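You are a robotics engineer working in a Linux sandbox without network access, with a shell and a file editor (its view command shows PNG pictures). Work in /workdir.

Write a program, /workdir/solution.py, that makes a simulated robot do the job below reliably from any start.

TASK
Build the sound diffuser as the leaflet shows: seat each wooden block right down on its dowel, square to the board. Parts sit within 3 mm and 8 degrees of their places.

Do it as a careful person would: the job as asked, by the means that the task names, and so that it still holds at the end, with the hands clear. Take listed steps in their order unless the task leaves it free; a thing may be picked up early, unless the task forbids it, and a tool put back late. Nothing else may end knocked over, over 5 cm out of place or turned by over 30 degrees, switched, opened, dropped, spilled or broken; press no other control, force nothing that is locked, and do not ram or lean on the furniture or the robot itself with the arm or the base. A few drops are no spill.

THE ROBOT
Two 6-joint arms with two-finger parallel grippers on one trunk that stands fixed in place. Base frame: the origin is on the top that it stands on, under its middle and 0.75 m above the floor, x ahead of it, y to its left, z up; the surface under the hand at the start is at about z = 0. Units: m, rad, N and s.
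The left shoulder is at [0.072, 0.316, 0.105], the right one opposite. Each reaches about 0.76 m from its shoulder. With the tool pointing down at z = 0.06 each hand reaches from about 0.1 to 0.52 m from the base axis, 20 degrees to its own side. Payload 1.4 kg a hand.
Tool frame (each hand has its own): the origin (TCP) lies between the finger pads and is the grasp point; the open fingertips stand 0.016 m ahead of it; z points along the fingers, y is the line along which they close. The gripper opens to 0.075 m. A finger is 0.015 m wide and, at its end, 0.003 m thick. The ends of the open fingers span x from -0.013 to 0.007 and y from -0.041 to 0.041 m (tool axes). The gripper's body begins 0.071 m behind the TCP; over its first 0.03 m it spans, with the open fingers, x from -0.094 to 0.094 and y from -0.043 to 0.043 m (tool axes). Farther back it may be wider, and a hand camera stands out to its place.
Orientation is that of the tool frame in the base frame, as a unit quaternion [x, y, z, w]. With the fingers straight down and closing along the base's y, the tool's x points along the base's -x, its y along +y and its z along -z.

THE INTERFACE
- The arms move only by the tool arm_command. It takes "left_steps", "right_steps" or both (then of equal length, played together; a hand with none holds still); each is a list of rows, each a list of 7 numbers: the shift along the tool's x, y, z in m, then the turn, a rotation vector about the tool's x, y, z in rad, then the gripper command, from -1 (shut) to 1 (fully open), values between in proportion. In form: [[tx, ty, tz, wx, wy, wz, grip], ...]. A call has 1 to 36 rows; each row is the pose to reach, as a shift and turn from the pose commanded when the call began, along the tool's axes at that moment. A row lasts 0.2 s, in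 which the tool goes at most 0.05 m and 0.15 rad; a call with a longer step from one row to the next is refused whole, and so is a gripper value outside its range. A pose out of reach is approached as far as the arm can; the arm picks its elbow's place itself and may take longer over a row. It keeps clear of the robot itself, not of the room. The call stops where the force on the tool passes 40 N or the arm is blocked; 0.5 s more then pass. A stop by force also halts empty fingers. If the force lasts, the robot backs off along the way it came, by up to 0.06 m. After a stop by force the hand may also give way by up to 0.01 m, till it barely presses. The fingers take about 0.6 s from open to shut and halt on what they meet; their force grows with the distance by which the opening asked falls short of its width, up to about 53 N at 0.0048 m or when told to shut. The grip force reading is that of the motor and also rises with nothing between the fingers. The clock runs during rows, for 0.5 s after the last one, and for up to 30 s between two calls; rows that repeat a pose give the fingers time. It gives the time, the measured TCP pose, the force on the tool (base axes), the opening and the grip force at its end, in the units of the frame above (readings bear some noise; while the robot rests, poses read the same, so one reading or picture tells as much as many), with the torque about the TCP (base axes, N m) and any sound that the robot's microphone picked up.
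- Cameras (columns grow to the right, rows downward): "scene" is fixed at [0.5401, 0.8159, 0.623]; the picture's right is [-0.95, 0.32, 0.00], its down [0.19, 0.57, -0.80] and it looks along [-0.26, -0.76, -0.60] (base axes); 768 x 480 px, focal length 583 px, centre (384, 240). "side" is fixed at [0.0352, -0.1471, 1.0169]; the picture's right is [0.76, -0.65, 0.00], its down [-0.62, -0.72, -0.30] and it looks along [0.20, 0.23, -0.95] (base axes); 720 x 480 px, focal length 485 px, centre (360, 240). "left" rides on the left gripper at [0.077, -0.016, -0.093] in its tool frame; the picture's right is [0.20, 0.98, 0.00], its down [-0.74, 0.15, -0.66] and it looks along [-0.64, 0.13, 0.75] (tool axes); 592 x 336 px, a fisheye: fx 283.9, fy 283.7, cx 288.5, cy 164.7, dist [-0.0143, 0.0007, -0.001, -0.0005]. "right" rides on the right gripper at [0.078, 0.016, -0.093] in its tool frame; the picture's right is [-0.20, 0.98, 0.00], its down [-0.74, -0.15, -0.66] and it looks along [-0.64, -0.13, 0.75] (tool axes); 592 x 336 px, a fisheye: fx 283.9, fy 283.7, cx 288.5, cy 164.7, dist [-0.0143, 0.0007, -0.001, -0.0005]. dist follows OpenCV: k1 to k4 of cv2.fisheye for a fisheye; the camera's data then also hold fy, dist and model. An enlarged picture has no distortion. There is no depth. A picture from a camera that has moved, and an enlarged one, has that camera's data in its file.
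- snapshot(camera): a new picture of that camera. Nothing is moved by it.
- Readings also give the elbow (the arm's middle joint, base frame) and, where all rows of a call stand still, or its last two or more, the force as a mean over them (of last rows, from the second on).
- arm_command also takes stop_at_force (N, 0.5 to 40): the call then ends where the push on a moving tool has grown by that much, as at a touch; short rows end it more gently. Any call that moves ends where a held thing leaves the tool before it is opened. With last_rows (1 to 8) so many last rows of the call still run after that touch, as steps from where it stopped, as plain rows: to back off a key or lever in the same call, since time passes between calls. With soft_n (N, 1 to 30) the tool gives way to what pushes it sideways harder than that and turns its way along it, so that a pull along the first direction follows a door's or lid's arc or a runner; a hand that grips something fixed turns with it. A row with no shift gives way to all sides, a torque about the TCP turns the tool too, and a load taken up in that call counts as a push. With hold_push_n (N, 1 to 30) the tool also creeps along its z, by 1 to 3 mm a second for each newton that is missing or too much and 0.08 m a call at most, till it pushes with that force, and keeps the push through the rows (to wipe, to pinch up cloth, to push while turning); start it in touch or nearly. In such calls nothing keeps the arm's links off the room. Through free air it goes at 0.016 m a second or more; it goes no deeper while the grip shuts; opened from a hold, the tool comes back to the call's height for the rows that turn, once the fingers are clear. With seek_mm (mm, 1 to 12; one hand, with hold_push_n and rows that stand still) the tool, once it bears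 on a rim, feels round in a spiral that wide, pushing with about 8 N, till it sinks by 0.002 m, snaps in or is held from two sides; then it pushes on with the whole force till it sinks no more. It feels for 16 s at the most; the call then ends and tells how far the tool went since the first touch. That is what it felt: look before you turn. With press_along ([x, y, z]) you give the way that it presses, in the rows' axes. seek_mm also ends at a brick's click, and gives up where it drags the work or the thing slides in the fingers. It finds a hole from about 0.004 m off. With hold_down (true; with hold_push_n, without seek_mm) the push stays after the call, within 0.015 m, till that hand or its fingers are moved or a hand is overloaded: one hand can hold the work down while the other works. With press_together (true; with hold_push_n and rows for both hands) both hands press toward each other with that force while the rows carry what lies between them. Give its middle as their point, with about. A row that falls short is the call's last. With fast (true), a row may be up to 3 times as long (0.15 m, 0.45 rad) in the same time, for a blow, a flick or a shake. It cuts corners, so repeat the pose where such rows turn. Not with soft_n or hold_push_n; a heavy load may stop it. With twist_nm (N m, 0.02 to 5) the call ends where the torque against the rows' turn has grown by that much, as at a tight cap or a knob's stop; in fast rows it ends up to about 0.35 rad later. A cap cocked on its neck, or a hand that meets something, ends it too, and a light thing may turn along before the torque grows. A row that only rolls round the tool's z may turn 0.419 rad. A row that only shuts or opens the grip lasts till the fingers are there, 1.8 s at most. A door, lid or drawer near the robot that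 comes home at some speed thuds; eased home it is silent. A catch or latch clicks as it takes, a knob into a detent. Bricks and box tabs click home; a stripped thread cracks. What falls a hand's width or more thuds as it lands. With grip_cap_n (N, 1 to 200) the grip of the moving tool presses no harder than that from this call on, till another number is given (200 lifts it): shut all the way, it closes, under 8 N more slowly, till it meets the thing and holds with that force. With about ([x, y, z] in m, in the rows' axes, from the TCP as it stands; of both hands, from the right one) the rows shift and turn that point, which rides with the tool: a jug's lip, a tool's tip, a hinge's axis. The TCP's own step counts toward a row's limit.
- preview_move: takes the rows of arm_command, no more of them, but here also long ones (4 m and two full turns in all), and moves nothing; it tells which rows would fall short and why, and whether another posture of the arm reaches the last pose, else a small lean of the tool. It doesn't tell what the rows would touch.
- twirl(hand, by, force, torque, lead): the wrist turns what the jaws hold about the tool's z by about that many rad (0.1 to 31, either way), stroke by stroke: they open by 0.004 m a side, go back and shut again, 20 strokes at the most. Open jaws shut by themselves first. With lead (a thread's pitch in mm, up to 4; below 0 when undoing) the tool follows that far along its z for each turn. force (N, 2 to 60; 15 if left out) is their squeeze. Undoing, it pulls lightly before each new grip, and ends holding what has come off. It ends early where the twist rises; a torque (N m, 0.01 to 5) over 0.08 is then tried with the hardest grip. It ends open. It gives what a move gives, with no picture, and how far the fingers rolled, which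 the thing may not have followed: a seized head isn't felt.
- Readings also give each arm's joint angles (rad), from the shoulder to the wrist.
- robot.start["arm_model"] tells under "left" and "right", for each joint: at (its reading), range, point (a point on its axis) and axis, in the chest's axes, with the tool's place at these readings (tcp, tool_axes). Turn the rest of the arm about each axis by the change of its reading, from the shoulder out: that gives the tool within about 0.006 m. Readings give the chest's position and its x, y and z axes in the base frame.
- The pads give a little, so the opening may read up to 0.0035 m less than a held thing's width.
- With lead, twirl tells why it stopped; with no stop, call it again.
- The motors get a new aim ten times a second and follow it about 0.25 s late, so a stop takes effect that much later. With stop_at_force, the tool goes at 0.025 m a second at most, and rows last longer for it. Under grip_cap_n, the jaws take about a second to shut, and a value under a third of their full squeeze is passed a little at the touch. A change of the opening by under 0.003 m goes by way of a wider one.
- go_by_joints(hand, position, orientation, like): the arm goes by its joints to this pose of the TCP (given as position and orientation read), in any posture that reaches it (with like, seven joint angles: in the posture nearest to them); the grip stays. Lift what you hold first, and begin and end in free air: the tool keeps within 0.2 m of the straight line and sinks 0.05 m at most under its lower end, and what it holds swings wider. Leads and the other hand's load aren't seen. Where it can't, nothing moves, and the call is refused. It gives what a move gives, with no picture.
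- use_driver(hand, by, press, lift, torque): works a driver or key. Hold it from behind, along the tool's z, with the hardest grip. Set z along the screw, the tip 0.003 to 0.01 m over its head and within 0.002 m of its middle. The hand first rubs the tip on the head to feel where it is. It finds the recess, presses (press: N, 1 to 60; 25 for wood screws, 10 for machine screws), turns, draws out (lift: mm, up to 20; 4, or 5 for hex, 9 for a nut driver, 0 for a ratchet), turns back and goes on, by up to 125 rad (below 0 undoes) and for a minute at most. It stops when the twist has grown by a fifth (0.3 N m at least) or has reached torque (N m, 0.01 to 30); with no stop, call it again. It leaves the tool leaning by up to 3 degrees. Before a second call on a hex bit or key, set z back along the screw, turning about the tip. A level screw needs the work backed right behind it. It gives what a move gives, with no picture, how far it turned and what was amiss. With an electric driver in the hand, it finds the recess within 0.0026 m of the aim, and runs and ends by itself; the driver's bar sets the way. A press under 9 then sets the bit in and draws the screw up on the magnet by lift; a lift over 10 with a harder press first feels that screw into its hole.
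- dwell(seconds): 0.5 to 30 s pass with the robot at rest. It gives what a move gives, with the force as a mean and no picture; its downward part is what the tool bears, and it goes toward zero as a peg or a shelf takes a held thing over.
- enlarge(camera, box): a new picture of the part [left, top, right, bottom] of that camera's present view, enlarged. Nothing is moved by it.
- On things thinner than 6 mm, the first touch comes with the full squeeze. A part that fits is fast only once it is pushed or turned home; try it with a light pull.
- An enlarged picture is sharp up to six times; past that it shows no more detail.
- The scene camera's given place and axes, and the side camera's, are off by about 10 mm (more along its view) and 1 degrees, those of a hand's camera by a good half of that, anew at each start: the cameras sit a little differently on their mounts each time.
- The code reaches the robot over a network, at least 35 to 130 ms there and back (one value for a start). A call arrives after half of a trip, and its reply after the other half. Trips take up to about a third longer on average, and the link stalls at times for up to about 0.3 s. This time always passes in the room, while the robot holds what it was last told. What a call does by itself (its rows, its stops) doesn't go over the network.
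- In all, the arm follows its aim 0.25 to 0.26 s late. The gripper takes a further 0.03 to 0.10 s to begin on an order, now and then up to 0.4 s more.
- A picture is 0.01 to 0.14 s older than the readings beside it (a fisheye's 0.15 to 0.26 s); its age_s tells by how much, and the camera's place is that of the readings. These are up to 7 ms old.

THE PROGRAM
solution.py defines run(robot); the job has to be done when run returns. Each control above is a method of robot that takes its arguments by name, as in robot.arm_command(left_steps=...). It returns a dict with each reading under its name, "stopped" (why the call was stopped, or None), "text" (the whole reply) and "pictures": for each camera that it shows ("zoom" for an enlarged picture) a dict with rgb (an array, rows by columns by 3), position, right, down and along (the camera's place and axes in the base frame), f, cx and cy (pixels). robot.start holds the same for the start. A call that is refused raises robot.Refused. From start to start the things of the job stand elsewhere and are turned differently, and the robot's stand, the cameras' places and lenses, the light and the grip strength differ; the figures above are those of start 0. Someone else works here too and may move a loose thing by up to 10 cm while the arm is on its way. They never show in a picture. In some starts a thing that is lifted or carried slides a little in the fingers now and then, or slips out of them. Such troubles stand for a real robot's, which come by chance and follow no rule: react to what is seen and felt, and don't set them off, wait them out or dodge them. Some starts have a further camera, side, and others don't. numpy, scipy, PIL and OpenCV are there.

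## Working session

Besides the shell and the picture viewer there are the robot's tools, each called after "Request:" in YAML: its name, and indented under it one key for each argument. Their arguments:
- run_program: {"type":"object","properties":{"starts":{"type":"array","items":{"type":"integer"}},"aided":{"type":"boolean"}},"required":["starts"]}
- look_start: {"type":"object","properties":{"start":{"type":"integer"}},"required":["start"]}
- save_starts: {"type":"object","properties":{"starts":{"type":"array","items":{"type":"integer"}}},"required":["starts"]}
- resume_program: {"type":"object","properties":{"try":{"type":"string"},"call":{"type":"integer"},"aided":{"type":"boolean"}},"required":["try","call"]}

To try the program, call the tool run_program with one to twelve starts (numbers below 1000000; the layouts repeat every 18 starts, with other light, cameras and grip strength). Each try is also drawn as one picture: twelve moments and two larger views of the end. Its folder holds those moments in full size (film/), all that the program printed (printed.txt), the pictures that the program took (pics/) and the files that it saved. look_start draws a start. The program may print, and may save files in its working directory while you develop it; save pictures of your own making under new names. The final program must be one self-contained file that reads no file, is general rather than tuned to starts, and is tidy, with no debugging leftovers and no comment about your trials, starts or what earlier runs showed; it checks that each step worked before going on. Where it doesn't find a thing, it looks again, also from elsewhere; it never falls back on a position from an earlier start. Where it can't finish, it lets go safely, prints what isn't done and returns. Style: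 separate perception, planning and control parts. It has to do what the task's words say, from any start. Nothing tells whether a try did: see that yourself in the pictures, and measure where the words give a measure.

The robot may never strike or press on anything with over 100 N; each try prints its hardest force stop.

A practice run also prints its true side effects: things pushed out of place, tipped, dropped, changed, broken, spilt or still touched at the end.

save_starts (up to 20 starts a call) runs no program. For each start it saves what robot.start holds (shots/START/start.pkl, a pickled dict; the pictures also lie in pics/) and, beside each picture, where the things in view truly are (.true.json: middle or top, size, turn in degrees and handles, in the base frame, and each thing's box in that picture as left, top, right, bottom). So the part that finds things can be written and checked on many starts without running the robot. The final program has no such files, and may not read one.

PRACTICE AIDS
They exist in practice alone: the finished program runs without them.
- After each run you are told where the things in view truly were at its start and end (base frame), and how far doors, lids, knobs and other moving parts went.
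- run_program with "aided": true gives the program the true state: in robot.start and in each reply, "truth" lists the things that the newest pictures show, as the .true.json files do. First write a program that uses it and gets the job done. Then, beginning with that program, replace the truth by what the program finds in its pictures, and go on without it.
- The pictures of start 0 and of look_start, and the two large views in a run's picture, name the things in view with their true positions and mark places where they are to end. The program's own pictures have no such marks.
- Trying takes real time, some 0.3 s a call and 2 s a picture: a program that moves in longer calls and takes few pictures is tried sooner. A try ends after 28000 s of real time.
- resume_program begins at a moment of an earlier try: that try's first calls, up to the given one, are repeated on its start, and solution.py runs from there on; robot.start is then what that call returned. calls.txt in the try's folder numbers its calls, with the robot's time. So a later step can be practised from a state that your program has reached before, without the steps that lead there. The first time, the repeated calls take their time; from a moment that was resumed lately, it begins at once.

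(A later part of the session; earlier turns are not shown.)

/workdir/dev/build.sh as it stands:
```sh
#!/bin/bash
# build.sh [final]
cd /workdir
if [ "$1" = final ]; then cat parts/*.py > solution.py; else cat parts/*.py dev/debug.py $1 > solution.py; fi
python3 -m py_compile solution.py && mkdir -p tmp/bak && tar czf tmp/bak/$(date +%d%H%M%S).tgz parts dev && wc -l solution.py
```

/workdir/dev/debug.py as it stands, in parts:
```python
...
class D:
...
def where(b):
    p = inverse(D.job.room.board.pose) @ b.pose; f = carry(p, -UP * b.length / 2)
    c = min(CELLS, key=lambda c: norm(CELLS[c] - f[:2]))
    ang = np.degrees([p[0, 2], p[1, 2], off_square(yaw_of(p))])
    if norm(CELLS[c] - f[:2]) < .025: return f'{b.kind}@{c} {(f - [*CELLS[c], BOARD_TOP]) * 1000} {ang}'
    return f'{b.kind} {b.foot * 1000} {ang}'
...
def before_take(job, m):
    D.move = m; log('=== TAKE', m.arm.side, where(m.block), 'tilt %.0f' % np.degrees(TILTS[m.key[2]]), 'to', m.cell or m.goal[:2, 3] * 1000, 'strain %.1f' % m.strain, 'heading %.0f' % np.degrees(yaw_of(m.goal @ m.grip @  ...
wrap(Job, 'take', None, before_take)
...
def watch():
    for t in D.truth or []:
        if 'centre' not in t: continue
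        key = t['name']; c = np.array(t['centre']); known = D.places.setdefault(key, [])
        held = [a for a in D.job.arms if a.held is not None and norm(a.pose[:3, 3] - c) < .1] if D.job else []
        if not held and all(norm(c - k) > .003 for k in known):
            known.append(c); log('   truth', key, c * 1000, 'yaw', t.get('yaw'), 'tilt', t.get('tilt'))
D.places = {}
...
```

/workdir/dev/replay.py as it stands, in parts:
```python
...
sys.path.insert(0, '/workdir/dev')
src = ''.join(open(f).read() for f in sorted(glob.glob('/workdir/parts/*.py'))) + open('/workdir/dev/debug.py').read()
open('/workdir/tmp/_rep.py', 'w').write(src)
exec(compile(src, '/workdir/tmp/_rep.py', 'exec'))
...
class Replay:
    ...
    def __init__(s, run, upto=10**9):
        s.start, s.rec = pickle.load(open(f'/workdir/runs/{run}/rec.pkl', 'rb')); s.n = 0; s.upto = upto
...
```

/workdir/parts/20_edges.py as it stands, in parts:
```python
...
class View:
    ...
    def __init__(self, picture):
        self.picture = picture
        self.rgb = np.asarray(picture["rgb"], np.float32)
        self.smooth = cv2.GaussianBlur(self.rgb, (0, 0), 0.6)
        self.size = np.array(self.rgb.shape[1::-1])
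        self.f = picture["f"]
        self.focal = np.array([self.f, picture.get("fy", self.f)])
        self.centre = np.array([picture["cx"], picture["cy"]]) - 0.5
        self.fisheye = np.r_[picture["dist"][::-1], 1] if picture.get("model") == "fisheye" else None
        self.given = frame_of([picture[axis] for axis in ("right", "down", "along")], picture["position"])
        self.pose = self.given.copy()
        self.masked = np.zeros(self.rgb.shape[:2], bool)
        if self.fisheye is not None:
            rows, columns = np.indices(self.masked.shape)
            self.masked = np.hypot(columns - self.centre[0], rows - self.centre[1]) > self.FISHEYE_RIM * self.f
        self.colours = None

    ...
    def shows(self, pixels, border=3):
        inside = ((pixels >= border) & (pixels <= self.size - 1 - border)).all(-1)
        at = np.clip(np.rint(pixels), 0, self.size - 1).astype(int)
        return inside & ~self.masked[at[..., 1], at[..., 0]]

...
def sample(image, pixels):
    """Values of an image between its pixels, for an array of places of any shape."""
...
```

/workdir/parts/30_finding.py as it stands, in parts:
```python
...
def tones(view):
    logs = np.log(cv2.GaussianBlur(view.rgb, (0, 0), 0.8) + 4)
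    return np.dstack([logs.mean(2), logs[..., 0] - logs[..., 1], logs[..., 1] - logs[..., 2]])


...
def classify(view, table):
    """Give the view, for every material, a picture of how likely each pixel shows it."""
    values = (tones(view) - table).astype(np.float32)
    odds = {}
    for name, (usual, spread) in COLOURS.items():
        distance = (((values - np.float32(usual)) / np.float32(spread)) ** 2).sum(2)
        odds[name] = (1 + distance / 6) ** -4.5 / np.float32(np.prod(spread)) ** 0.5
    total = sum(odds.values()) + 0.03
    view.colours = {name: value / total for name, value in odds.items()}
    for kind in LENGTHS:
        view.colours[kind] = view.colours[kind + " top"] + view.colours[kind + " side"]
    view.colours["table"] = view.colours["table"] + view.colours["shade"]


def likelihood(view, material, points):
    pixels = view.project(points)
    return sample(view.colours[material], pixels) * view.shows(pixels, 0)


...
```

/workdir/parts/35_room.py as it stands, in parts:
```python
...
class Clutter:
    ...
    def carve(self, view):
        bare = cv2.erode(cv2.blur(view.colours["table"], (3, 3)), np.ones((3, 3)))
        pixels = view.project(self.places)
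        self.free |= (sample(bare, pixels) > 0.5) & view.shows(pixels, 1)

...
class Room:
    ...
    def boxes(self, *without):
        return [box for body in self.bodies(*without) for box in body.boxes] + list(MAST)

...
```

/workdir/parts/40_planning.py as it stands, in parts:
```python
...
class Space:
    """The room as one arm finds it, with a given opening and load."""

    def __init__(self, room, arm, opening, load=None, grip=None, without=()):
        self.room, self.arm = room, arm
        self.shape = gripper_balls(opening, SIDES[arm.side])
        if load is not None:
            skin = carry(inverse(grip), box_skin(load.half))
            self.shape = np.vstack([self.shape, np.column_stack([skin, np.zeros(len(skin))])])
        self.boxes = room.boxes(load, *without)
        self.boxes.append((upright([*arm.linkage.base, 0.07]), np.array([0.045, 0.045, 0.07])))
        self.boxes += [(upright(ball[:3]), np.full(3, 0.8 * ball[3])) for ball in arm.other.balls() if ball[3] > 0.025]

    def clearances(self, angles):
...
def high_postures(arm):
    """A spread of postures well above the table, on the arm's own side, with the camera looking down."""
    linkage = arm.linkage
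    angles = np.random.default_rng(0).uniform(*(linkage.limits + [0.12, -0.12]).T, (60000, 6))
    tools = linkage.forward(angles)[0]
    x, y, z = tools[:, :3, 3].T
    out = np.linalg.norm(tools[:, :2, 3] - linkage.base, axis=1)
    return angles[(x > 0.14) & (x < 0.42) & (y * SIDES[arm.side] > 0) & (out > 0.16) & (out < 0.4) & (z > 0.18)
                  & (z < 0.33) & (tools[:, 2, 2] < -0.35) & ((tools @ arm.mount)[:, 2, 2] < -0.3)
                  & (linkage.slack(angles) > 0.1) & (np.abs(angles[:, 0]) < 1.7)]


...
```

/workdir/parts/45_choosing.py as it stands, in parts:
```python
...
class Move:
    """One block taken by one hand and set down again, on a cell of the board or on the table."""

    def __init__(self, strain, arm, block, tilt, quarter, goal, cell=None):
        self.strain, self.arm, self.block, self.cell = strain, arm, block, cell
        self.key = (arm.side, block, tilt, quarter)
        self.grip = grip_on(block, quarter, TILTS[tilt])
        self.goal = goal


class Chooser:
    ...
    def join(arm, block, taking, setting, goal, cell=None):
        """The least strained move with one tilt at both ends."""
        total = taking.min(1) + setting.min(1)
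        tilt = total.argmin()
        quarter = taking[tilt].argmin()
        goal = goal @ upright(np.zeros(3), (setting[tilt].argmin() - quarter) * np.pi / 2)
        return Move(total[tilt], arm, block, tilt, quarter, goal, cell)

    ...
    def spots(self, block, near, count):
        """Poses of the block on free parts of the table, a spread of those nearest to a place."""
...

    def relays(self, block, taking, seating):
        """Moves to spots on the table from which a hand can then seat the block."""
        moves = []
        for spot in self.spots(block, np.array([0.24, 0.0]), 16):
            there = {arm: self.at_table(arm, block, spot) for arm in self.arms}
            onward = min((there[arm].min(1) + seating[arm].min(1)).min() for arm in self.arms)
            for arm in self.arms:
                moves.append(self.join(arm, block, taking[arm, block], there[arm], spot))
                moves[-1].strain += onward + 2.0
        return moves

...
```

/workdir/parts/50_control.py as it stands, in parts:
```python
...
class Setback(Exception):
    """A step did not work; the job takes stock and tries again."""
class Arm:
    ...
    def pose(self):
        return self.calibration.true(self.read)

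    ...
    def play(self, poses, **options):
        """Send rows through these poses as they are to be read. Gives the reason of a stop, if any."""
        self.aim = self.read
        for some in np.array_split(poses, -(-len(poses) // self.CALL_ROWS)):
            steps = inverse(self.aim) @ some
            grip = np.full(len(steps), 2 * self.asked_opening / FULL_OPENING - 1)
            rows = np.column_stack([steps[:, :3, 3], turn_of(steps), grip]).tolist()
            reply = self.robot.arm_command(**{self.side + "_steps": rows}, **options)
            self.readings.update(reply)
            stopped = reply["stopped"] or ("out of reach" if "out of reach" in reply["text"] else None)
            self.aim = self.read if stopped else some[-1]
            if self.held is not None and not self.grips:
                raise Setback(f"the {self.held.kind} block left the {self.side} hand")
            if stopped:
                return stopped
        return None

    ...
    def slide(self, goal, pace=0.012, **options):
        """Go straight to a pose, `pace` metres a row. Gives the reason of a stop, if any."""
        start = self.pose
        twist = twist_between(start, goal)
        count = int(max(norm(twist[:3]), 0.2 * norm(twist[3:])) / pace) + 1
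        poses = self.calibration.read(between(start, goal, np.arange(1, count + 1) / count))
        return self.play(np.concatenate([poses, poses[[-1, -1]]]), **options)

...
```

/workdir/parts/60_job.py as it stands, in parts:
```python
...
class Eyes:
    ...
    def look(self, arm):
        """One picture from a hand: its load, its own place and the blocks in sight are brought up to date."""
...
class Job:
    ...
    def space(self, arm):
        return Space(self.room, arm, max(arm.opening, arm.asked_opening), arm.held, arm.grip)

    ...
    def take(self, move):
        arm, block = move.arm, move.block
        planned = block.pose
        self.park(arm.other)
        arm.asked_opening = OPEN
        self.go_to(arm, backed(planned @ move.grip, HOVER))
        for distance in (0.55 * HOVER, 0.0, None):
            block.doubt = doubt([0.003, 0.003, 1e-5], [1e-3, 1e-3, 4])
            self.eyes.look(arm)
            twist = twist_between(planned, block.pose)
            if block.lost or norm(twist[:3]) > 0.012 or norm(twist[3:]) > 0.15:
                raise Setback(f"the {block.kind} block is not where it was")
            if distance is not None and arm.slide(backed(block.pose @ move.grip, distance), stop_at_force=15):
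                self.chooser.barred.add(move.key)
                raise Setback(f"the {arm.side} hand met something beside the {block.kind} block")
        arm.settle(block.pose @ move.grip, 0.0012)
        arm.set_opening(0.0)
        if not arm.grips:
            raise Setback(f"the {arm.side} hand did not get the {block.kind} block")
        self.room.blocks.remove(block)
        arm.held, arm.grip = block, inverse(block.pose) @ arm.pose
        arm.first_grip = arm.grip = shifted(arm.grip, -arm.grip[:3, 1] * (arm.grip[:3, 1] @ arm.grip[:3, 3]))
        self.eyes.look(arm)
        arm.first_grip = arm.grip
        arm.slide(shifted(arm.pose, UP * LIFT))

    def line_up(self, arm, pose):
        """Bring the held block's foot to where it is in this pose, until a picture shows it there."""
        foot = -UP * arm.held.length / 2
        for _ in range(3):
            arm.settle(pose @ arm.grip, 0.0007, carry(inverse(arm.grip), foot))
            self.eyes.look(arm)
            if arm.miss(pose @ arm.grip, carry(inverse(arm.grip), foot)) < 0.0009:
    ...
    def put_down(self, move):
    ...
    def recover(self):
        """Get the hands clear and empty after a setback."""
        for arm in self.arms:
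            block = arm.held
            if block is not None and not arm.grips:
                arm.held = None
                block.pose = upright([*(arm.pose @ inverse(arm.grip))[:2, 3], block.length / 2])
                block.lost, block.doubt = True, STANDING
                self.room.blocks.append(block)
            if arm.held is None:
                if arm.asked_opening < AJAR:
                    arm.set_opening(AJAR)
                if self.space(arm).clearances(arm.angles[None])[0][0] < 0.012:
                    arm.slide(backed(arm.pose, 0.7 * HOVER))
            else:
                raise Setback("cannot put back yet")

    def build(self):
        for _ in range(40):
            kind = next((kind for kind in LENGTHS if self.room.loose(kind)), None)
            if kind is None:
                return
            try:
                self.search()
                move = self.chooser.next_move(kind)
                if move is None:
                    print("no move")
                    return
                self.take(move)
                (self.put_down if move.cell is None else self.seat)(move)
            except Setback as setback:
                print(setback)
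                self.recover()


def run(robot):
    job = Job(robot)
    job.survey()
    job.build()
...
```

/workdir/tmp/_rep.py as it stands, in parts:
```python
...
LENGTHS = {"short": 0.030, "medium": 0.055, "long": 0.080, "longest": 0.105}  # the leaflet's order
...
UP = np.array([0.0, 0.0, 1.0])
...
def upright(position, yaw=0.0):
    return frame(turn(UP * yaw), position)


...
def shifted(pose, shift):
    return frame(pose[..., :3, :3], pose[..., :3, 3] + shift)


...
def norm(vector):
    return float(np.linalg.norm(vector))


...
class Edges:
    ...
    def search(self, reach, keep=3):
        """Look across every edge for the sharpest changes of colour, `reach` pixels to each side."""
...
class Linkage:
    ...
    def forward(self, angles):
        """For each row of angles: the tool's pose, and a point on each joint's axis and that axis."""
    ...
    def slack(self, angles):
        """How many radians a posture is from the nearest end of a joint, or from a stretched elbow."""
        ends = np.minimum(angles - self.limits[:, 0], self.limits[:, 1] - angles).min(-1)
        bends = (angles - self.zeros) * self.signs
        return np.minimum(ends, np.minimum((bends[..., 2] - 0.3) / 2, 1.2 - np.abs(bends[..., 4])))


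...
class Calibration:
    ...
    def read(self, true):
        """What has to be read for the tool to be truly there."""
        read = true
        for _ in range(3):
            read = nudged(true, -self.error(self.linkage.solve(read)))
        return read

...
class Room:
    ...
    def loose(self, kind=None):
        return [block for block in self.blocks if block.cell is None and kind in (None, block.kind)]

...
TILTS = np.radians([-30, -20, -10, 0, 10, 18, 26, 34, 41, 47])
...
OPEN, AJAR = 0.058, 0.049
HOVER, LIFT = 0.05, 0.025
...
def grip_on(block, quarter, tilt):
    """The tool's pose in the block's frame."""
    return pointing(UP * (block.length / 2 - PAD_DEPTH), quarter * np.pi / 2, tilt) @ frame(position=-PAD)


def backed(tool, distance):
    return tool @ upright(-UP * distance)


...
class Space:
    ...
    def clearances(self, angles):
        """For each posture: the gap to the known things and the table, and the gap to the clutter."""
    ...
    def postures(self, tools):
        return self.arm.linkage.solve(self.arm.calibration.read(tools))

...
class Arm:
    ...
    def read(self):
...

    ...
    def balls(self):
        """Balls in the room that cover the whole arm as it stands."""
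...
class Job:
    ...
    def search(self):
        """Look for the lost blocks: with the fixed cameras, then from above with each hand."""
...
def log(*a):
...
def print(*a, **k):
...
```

```bash
cd /workdir && python3 - <<'EOF'
import re,glob
for f in sorted(glob.glob('runs/00[79]*/log.txt')):
    for l in open(f):
        m=re.search(r'load (\w+) (\d+) ([\d.]*) change \[([^\]]*)\]',l)
        if m:
            v=[float(x) for x in m.group(4).split()]
            if max(map(abs,v[:3]))>1.3 or max(map(abs,v[3:]))>1.2 or m.group(1)!='True' or float(m.group(3) or 0)<.7: print(f[5:16],l.strip())
EOF
cat runs/009_start33/calls.txt | head -5; ls runs/009_start33/pics | head -3; du -sh runs; df -h /workdir | tail -1
```

```text
007_start19 [96 215s]    load True 56 0.98 change [ 0.1 -0.1 -0.6  0.1  1.5  0. ] vs plan [-0.4  0.  -0.5 -0.2  1.4  0.2]
007_start19 [129 265s]    load True 55 1.00 change [ 0.4  0.  -0.9  0.   1.5 -0.1] vs plan [-0.1  0.2 -0.  -0.1  1.6 -0.3]
007_start19 [194 354s]    load True 68 1.00 change [ 0.4  0.1 -0.2  0.2  1.8 -0.2] vs plan [-0.3  0.2 -0.5  0.1  1.5 -0.1]
007_start19 [224 404s]    load True 65 1.00 change [-0.3  0.1  0.4 -0.   1.6 -0. ] vs plan [-0.6 -0.2  0.6  0.3  1.6 -0.2]
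007_start19 [288 489s]    load True 71 1.00 change [-0.3  0.2 -0.   0.   1.3 -0.2] vs plan [ 0.5  0.4 -0.7 -0.2  1.2 -0. ]
007_start19 [317 537s]    load True 80 1.00 change [-0.1 -1.  -0.6 -0.2  1.6 -0.3] vs plan [-0.7 -0.1 -0.8 -0.2  1.3 -0.2]
007_start19 [327 551s]    load True 83 0.88 change [ 0.9  0.2 -0.8 -0.   1.5  0.2] vs plan [ 0.5  0.2 -2.  -0.6  2.6 -0.3]
007_start19 [422 688s]    load True 47 0.94 change [ 1.1  0.2 -0.9 -0.1  1.6  0.1] vs plan [ 0.7  0.3 -1.3 -0.2  1.5 -0.1]
007_start19 [478 761s]    load True 60 0.95 change [ 2.1 -0.2 -2.  -0.1  2.2  0.1] vs plan [ 1.1 -0.3 -1.6  0.2  2.3 -0.6]
007_start19 [483 766s]    load True 55 0.82 change [-0.5 -0.1 -1.8 -0.4 -2.4  0.3] vs plan [ 0.5 -0.4 -3.4 -0.2 -0.1 -0.3]
007_start19 [495 780s]    load True 43 0.72 change [-2.6  0.7  1.   0.2 -2.4 -0.1] vs plan [-2.6  0.1 -3.6 -0.8 -4.  -0. ]
007_start6/ [59 167s]    load True 62 0.98 change [ 0.9 -0.3  3.2 -0.1 -1.9 -0.1] vs plan [ 1.4 -0.3  4.  -0.2 -2.  -0.3]
007_start6/ [89 203s]    load True 58 0.84 change [-0.1 -0.8 -0.8  0.1  2.2 -0.7] vs plan [-0.1 -0.4 -0.5  0.1  2.5 -0.3]
007_start6/ [92 210s]    load True 58 0.98 change [-0.4  0.   0.8 -0.  -2.1 -0.5] vs plan [-0.4 -0.4  0.3  0.1  0.4 -0.8]
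009_start26 [55 207s]    load True 54 0.94 change [ 1.6 -0.3 -1.6  0.   0.9 -0.1] vs plan [ 1.6 -0.3 -1.6  0.2  1.   0.1]
009_start26 [126 339s]    load True 63 1.00 change [-0.2 -0.1 -0.1  0.1  1.3  0.1] vs plan [-0.2 -0.1 -0.8  0.3  1.5  0. ]
009_start28 [52 179s]    load True 56 0.64 change [-0.1  0.3 -0.2  0.   0.2 -0.1] vs plan [ 0.6  0.3 -0.3 -0.3  0.5 -1.4]
009_start28 [72 219s]    load True 41 0.68 change [-0.5  0.2 -0.4  0.   0.1  0. ] vs plan [ 0.3  0.2 -1.3  0.3  0.  -0.2]
009_start28 [150 362s]    load True 66 1.00 change [ 0.3 -0.1 -0.7  0.   1.4 -0.2] vs plan [ 0.5  0.  -1.3  0.3  1.4 -0.2]
009_start31 [96 250s]    load True 33 1.00 change [-1.  -0.  -1.4 -0.   2.3  0.1] vs plan [-1.1 -0.  -1.4 -0.3  2.4 -0.1]
009_start31 [169 390s]    load False 0  change [0. 0. 0. 0. 0. 0.] vs plan [-0.4  0.   0.1  0.1  0.   0.1]
009_start31 [173 401s]    load True 58 1.00 change [-0.6  0.5  0.4 -0.2  1.4  0.2] vs plan [-0.9  0.5  0.5 -0.1  1.4  0.3]
009_start31 [249 539s]    load True 51 0.63 change [-0.1 -0.  -0.1 -0.   2.   0. ] vs plan [-0.1  0.2 -0.8 -0.6  2.  -0.7]
009_start33 [90 272s]    load True 54 0.91 change [1.8 0.1 3.5 0.2 2.7 0.1] vs plan [ 0.9  0.1  3.8 -0.   2.4 -0.2]
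009_start33 [182 456s]    load False 12 1.00 change [0. 0. 0. 0. 0. 0.] vs plan [ 0.5  0.  -0.8 -0.1  0.1 -0.1]
009_start33 [241 556s]    load True 63 0.84 change [ 1.5  0.5 -1.1  0.2  1.2  0.1] vs plan [ 1.   0.6 -2.4 -0.3  1.4  0.2]
009_start33 [357 767s]    load True 66 1.00 change [ 1.  -0.2  2.4  0.1 -0.2 -0. ] vs plan [ 1.4 -0.3  0.7  0.3  0.  -0.4]
1 2.3 s arm_command
2 6.7 s arm_command
3 8.8 s arm_command
4 13.2 s arm_command
5 13.3 s enlarge
000_left.json
000_left.png
000_right.json
1.4G	runs
/dev/vda        252G  2.9G   79G   4% /
```

```bash
cd /workdir && python3 - <<'EOF'
import pickle
s,rec=pickle.load(open('runs/009_start33/rec.pkl','rb'))
print(rec[354][2]['text']); print([ (k,type(v).__name__) for k,v in rec[354][2].items()])
print(rec[355][2].get('truth'))
print(rec[356][2].get('truth'))
print(rec[356][2]['text'])
EOF
```

```text
time: 762.4
left_position: [0.4936, 0.0893, 0.1235]
left_orientation: [0.164, 0.966, -0.021, 0.197]
left_force: [-5.1, 2.7, -2.4]
left_mean force: [-6.0, 3.37, -3.25]
left_torque: [0.04, -0.03, -0.01]
left_grip_width: 0.0393
left_grip_force: 58.9
left_joint angles: [0.468, 0.668, 0.0, 0.944, 1.138, 1.646, 0.117]
left_elbow: [0.224, 0.217, 0.312]
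right_position: [0.18, -0.4565, 0.2515]
right_orientation: [0.42, 0.856, -0.132, 0.27]
right_force: [0.9, 0.6, -0.2]
right_mean force: [0.3, 0.49, -0.44]
right_torque: [-0.03, -0.03, -0.01]
right_grip_width: 0.0492
right_grip_force: 0.2
right_joint angles: [-0.92, -0.531, 0.0, 1.749, 1.312, 1.566, -0.005]
right_elbow: [-0.0089, -0.2099, 0.3331]
left joints allow a turn about the tool's z of: [2.269, -1.92]
chest position: [-0.0, 0.0, 0.105]
chest axes: [[1.0, 0.0, 0.0], [0.0, 1.0, 0.0], [0.0, 0.0, 1.0]]
[('stopped', 'NoneType'), ('text', 'str'), ('time', 'float'), ('left_position', 'list'), ('left_orientation', 'list'), ('left_force', 'list'), ('left_mean force', 'list'), ('left_torque', 'list'), ('left_grip_width', 'float'), ('left_grip_force', 'float'), ('left_joint angles', 'list'), ('left_elbow', 'list'), ('right_position', 'list'), ('right_orientation', 'list'), ('right_force', 'list'), ('right_mean force', 'list'), ('right_torque', 'list'), ('right_grip_width', 'float'), ('right_grip_force', 'float'), ('right_joint angles', 'list'), ('right_elbow', 'list'), ("left joints allow a turn about the tool's z of", 'list'), ('chest position', 'list'), ('chest axes', 'list'), ('truth', 'list'), ('pictures', 'dict')]
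[{'name': 'short wooden block', 'centre': [0.349, -0.141, 0.033], 'size': [0.04, 0.04, 0.03], 'yaw': -90.0, 'tilt': 0, 'foot_top_z': [0.018, 0.048]}, {'name': 'short wooden block', 'centre': [0.308, -0.058, 0.033], 'size': [0.04, 0.04, 0.03], 'yaw': 0.0, 'tilt': 0, 'foot_top_z': [0.018, 0.048]}, {'name': 'short wooden block', 'centre': [0.391, -0.099, 0.033], 'size': [0.04, 0.04, 0.03], 'yaw': 180.0, 'tilt': 0, 'foot_top_z': [0.018, 0.048]}, {'name': 'medium wooden block', 'centre': [0.432, -0.099, 0.046], 'size': [0.04, 0.04, 0.055], 'yaw': 1.0, 'tilt': 0, 'foot_top_z': [0.018, 0.073]}, {'name': 'medium wooden block', 'centre': [0.349, -0.058, 0.046], 'size': [0.04, 0.04, 0.055], 'yaw': -90.0, 'tilt': 0, 'foot_top_z': [0.018, 0.073]}, {'name': 'medium wooden block', 'centre': [0.308, -0.182, 0.046], 'size': [0.04, 0.04, 0.055], 'yaw': 1.0, 'tilt': 0, 'foot_top_z': [0.018, 0.073]}, {'name': 'long wooden block', 'centre': [0.308, -0.099, 0.058], 'size': [0.04, 0.04, 0.08], 'yaw': -90.0, 'tilt': 0, 'foot_top_z': [0.018, 0.098]}, {'name': 'long wooden block', 'centre': [0.432, -0.058, 0.058], 'size': [0.04, 0.04, 0.08], 'yaw': -90.0, 'tilt': 0, 'foot_top_z': [0.018, 0.098]}, {'name': 'long wooden block', 'centre': [0.349, -0.182, 0.058], 'size': [0.04, 0.04, 0.08], 'yaw': -90.0, 'tilt': 0, 'foot_top_z': [0.018, 0.098]}, {'name': 'long wooden block', 'centre': [0.391, -0.141, 0.058], 'size': [0.04, 0.04, 0.08], 'yaw': -179.0, 'tilt': 0, 'foot_top_z': [0.018, 0.098]}, {'name': 'longest wooden block', 'centre': [0.215, 0.034, 0.076], 'size': [0.04, 0.04, 0.105], 'yaw': 89.0, 'tilt': 1, 'foot_top_z': [0.023, 0.128]}, {'name': 'longest wooden block', 'centre': [0.35, -0.099, 0.071], 'size': [0.04, 0.04, 0.105], 'yaw': -179.0, 'tilt': 0, 'foot_top_z': [0.018, 0.123]}, {'name': 'longest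 wooden block', 'centre': [0.432, -0.141, 0.071], 'size': [0.04, 0.04, 0.105], 'yaw': 1.0, 'tilt': 0, 'foot_top_z': [0.018, 0.123]}, {'name': 'diffuser back board', 'centre': [0.37, -0.12, 0.017], 'size': [0.196, 0.196, 0.034], 'yaw': -90.0, 'tilt': 0, 'foot_top_z': [0.0, 0.034]}, {'name': 'trim ring', 'centre': [0.31, -0.495, 0.005], 'size': [0.051, 0.051, 0.009], 'yaw': -90.0, 'tilt': 0, 'foot_top_z': [0.0, 0.009]}, {'name': 'transformer can', 'centre': [0.28, -0.585, 0.015], 'size': [0.02, 0.02, 0.03], 'yaw': -90.0, 'tilt': 0, 'foot_top_z': [0.0, 0.03]}]
[{'name': 'short wooden block', 'centre': [0.349, -0.141, 0.033], 'size': [0.04, 0.04, 0.03], 'yaw': -90.0, 'tilt': 0, 'foot_top_z': [0.018, 0.048]}, {'name': 'short wooden block', 'centre': [0.308, -0.058, 0.033], 'size': [0.04, 0.04, 0.03], 'yaw': 0.0, 'tilt': 0, 'foot_top_z': [0.018, 0.048]}, {'name': 'short wooden block', 'centre': [0.391, -0.099, 0.033], 'size': [0.04, 0.04, 0.03], 'yaw': 180.0, 'tilt': 0, 'foot_top_z': [0.018, 0.048]}, {'name': 'medium wooden block', 'centre': [0.432, -0.099, 0.046], 'size': [0.04, 0.04, 0.055], 'yaw': 1.0, 'tilt': 0, 'foot_top_z': [0.018, 0.073]}, {'name': 'medium wooden block', 'centre': [0.349, -0.058, 0.046], 'size': [0.04, 0.04, 0.055], 'yaw': -90.0, 'tilt': 0, 'foot_top_z': [0.018, 0.073]}, {'name': 'medium wooden block', 'centre': [0.308, -0.182, 0.046], 'size': [0.04, 0.04, 0.055], 'yaw': 1.0, 'tilt': 0, 'foot_top_z': [0.018, 0.073]}, {'name': 'long wooden block', 'centre': [0.308, -0.099, 0.058], 'size': [0.04, 0.04, 0.08], 'yaw': -90.0, 'tilt': 0, 'foot_top_z': [0.018, 0.098]}, {'name': 'long wooden block', 'centre': [0.432, -0.058, 0.058], 'size': [0.04, 0.04, 0.08], 'yaw': -90.0, 'tilt': 0, 'foot_top_z': [0.018, 0.098]}, {'name': 'long wooden block', 'centre': [0.349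, -0.182, 0.058], 'size': [0.04, 0.04, 0.08], 'yaw': -90.0, 'tilt': 0, 'foot_top_z': [0.018, 0.098]}, {'name': 'long wooden block', 'centre': [0.391, -0.141, 0.058], 'size': [0.04, 0.04, 0.08], 'yaw': -179.0, 'tilt': 0, 'foot_top_z': [0.018, 0.098]}, {'name': 'longest wooden block', 'centre': [0.215, 0.034, 0.076], 'size': [0.04, 0.04, 0.105], 'yaw': 89.0, 'tilt': 1, 'foot_top_z': [0.023, 0.128]}, {'name': 'longest wooden block', 'centre': [0.35, -0.099, 0.071], 'size': [0.04, 0.04, 0.105], 'yaw': -179.0, 'tilt': 0, 'foot_top_z': [0.018, 0.123]}, {'name': 'longest wooden block', 'centre': [0.432, -0.141, 0.071], 'size': [0.04, 0.04, 0.105], 'yaw': 1.0, 'tilt': 0, 'foot_top_z': [0.018, 0.123]}, {'name': 'diffuser back board', 'centre': [0.37, -0.12, 0.017], 'size': [0.196, 0.196, 0.034], 'yaw': -90.0, 'tilt': 0, 'foot_top_z': [0.0, 0.034]}, {'name': 'trim ring', 'centre': [0.31, -0.495, 0.005], 'size': [0.051, 0.051, 0.009], 'yaw': -90.0, 'tilt': 0, 'foot_top_z': [0.0, 0.009]}, {'name': 'transformer can', 'centre': [0.28, -0.585, 0.015], 'size': [0.02, 0.02, 0.03], 'yaw': -90.0, 'tilt': 0, 'foot_top_z': [0.0, 0.03]}]
taken
```

```bash
cd /workdir && python3 - <<'EOF'
import re
def sub(path, old, new, count=1):
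    s=open(path).read()
    assert s.count(old)>=1, (path, old)
    if count==1: assert s.count(old)==1, (path, old, s.count(old))
    open(path,'w').write(s.replace(old,new))
sub('parts/20_edges.py','''        self.rgb = np.asarray(picture["rgb"], np.float32)
        self.smooth = cv2.GaussianBlur(self.rgb, (0, 0), 0.6)
''','''        self.rgb = np.asarray(picture["rgb"])
        self.smooth = cv2.GaussianBlur(np.float32(self.rgb), (0, 0), 0.6)
''')
sub('parts/30_finding.py','logs = np.log(cv2.GaussianBlur(view.rgb, (0, 0), 0.8) + 4)','logs = np.log(cv2.GaussianBlur(np.float32(view.rgb), (0, 0), 0.8) + 4)')
sub('parts/30_finding.py','''    view.colours = {name: value / total for name, value in odds.items()}
    for kind in LENGTHS:
        view.colours[kind] = view.colours[kind + " top"] + view.colours[kind + " side"]
    view.colours["table"] = view.colours["table"] + view.colours["shade"]
''','''    odds["table"] = odds["table"] + odds["shade"]
    odds.update({kind: odds[kind + " top"] + odds[kind + " side"] for kind in LENGTHS})
    view.colours = {name: np.uint8(255 * odds[name] / total) for name in ("table", "board", "strip", "short top", *LENGTHS)}
''')
sub('parts/30_finding.py','"""Give the view, for every material, a picture of how likely each pixel shows it."""','"""Give the view, for every material, a picture of how likely each pixel shows it (0 to 255)."""')
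sub('parts/30_finding.py','return sample(view.colours[material], pixels) * view.shows(pixels, 0)','return sample(view.colours[material], pixels) / 255 * view.shows(pixels, 0)')
sub('parts/35_room.py','(sample(bare, pixels) > 0.5)','(sample(bare, pixels) > 127)')
sub('parts/40_planning.py','''    def __init__(self, room, arm, opening, load=None, grip=None, without=()):
''','''    def __init__(self, room, arm, opening, load=None, grip=None, without=(), other_balls=()):
''')
sub('parts/40_planning.py','''        self.boxes.append((upright([*arm.linkage.base, 0.07]), np.array([0.045, 0.045, 0.07])))
        self.boxes += [(upright(ball[:3]), np.full(3, 0.8 * ball[3])) for ball in arm.other.balls() if ball[3] > 0.025]
''','''        self.boxes += [(upright([*each.linkage.base, 0.07]), np.array([0.045, 0.045, 0.07])) for each in (arm, arm.other)]
        self.boxes += [(upright(ball[:3]), np.full(3, 0.8 * ball[3])) for ball in other_balls if ball[3] > 0.025]
''')
sub('parts/60_job.py','return Space(self.room, arm, max(arm.opening, arm.asked_opening), arm.held, arm.grip)','return Space(self.room, arm, max(arm.opening, arm.asked_opening), arm.held, arm.grip, (), arm.other.balls())')
sub('parts/40_planning.py','''    angles = np.random.default_rng(0).uniform(*(linkage.limits + [0.12, -0.12]).T, (60000, 6))
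    tools = linkage.forward(angles)[0]
''','''    angles = np.random.default_rng(0).uniform(*(linkage.limits + [0.12, -0.12]).T, (60000, 6))
    tools = np.concatenate([linkage.forward(some)[0] for some in np.array_split(angles, 12)])
''')
EOF
python3 dev/replay.py 009_start33 44; grep -v truth tmp/replay/log.txt | head -5; python3 - <<'EOF'
import pickle,resource
s,rec=pickle.load(open('/workdir/runs/009_start33/rec.pkl','rb'))
import cv2,scipy.ndimage
print(resource.getrusage(resource.RUSAGE_SELF).ru_maxrss/1024, s['pictures']['left']['rgb'].dtype)
EOF
```

```text
calls 44 peak MB 337.73828125
[44 131s] board [ 377.7 -122.5    0. ] yaw 0.98 blocks 13 missing [] fixed ['scene', 'side']
[44 131s] left mount [-1.1 -2.9 -1.2] joints [-0.7  0.6 -0.2 -2.4 -1.6  0.8 -0.3  0.3 -1.  -0.6] base [-10.4  -4.1   0.2] tool [-0.6 -0.2  1. ]
[44 131s] right mount [10.   5.3 -9.2] joints [ 0.3  0.2  0.  -1.7 -0.8  2.  -0.1  0.  -1.  -0.8] base [ 3.2 -8.9 -1.4] tool [ 0.1  0.2 -0. ]
[44 131s] === TAKE right short [ 253.3 -396.4    0. ] [ 0.   0.  24.7] tilt 18 to (1, 1) strain 0.1 heading 91
[44 131s] END short [290.8  51.1  -0. ] [ -0.    0.  -17.1] 
159.86328125 uint8
```

```bash
cd /workdir && cat > tmp/sub.py <<'EOF'
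def sub(path, old, new, count=1):
    path='/workdir/parts/'+path if '/' not in path else path
    s=open(path).read()
    assert s.count(old)>=1, (path, old)
    if count==1: assert s.count(old)==1, (path, old, s.count(old))
    open(path,'w').write(s.replace(old,new))
EOF
python3 - <<'EOF'
import sys; sys.path.insert(0,'/workdir/tmp')
from sub import sub
sub('45_choosing.py','''    def __init__(self, strain, arm, block, tilt, quarter, goal, cell=None):
        self.strain, self.arm, self.block, self.cell = strain, arm, block, cell
        self.key = (arm.side, block, tilt, quarter)
        self.grip = grip_on(block, quarter, TILTS[tilt])
        self.goal = goal
''','''    def __init__(self, strain, arm, block, grip, goal, cell=None, key=None):
        self.strain, self.arm, self.block, self.grip = strain, arm, block, grip
        self.goal, self.cell, self.key = goal, cell, key
''')
sub('45_choosing.py','return Move(total[tilt], arm, block, tilt, quarter, goal, cell)','''return Move(total[tilt], arm, block, grip_on(block, quarter, TILTS[tilt]), goal, cell,
                    (arm.side, block, tilt, quarter))''')
sub('45_choosing.py','''    def relays(self''','''    def setting_down(self, arm):
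        """A move that stands the held block on the table as it is gripped; or None."""
        block, space = arm.held, Space(self.room, arm, OPEN)
        goals = np.array([spot @ upright(np.zeros(3), quarter * np.pi / 2) for quarter in range(4)
                          for spot in self.spots(block, (arm.pose[:2, 3] + arm.linkage.base) / 2 + [0.05, 0], 32)])
        if not len(goals):
            return None
        tools = goals @ arm.grip
        strain = space.strain(np.array([tools, backed(tools, HOVER), shifted(tools, UP * LIFT)])).max(0)
        strain += np.linalg.norm(goals[:, :2, 3] - arm.pose[:2, 3], axis=1)
        return Move(strain.min(), arm, block, arm.grip, goals[strain.argmin()]) if np.isfinite(strain.min()) else None

    def relays(self''')
sub('50_control.py','''            reply = self.robot.arm_command(**{self.side + "_steps": rows}, **options)
''','''            try:
                reply = self.robot.arm_command(**{self.side + "_steps": rows}, **options)
            except self.robot.Refused as refusal:
                raise Setback(f"a move of the {self.side} arm was refused: {refusal}") from refusal
''')
sub('60_job.py','''        arm.first_grip = arm.grip
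        arm.slide(shifted(arm.pose, UP * LIFT))
''','''        arm.first_grip = arm.grip
        self.lift(arm)

    def lift(self, arm):
        """Raise the held block straight up, to where it has room on all sides if that can be had."""
        tools = shifted(arm.pose, np.outer(np.arange(LIFT, 0.14, 0.01), UP))
        space = self.space(arm)
        angles = space.postures(tools)
        gaps = np.where(arm.linkage.slack(angles) > 0.02, space.clearances(angles)[0], -1)
        arm.slide(tools[np.minimum(gaps, 0.008).argmax()], pace=0.008)
''')
sub('60_job.py','''            else:
                raise Setback("cannot put back yet")
''','''            else:
                self.lift(arm)
                self.eyes.look(arm)
                move = self.chooser.setting_down(arm)
                if move is None:
                    raise Setback(f"there is no room to put the {block.kind} block down")
                self.put_down(move)
''')
sub('60_job.py','''            try:
                self.search()
''','''            try:
                self.recover()
                self.search()
''')
sub('60_job.py','''                print(setback)
                self.recover()
''','''                print(setback)
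''')
sub('60_job.py','''            kind = next((kind for kind in LENGTHS if self.room.loose(kind)), None)
            if kind is None:
                return
            try:
                self.recover()
''','''            try:
                self.recover()
                kind = next((kind for kind in LENGTHS if self.room.loose(kind)), None)
                if kind is None:
                    return
''')
sub('/workdir/dev/debug.py',"'tilt %.0f' % np.degrees(TILTS[m.key[2]])","'tilt %.0f' % np.degrees(np.arccos(-m.grip[2, 2]))")
sub('/workdir/dev/debug.py','''        if not held and all(norm(c - k) > .003 for k in known):
''','''        if 'wooden' in key and not held and all(norm(c - k) > .003 for k in known) and D.n > 44 and not any(norm(b.pose[:3, 3] - c) < .02 for b in (D.job.room.blocks if D.job else [])):
''')
EOF
dev/build.sh
```

```text
1927 solution.py
```

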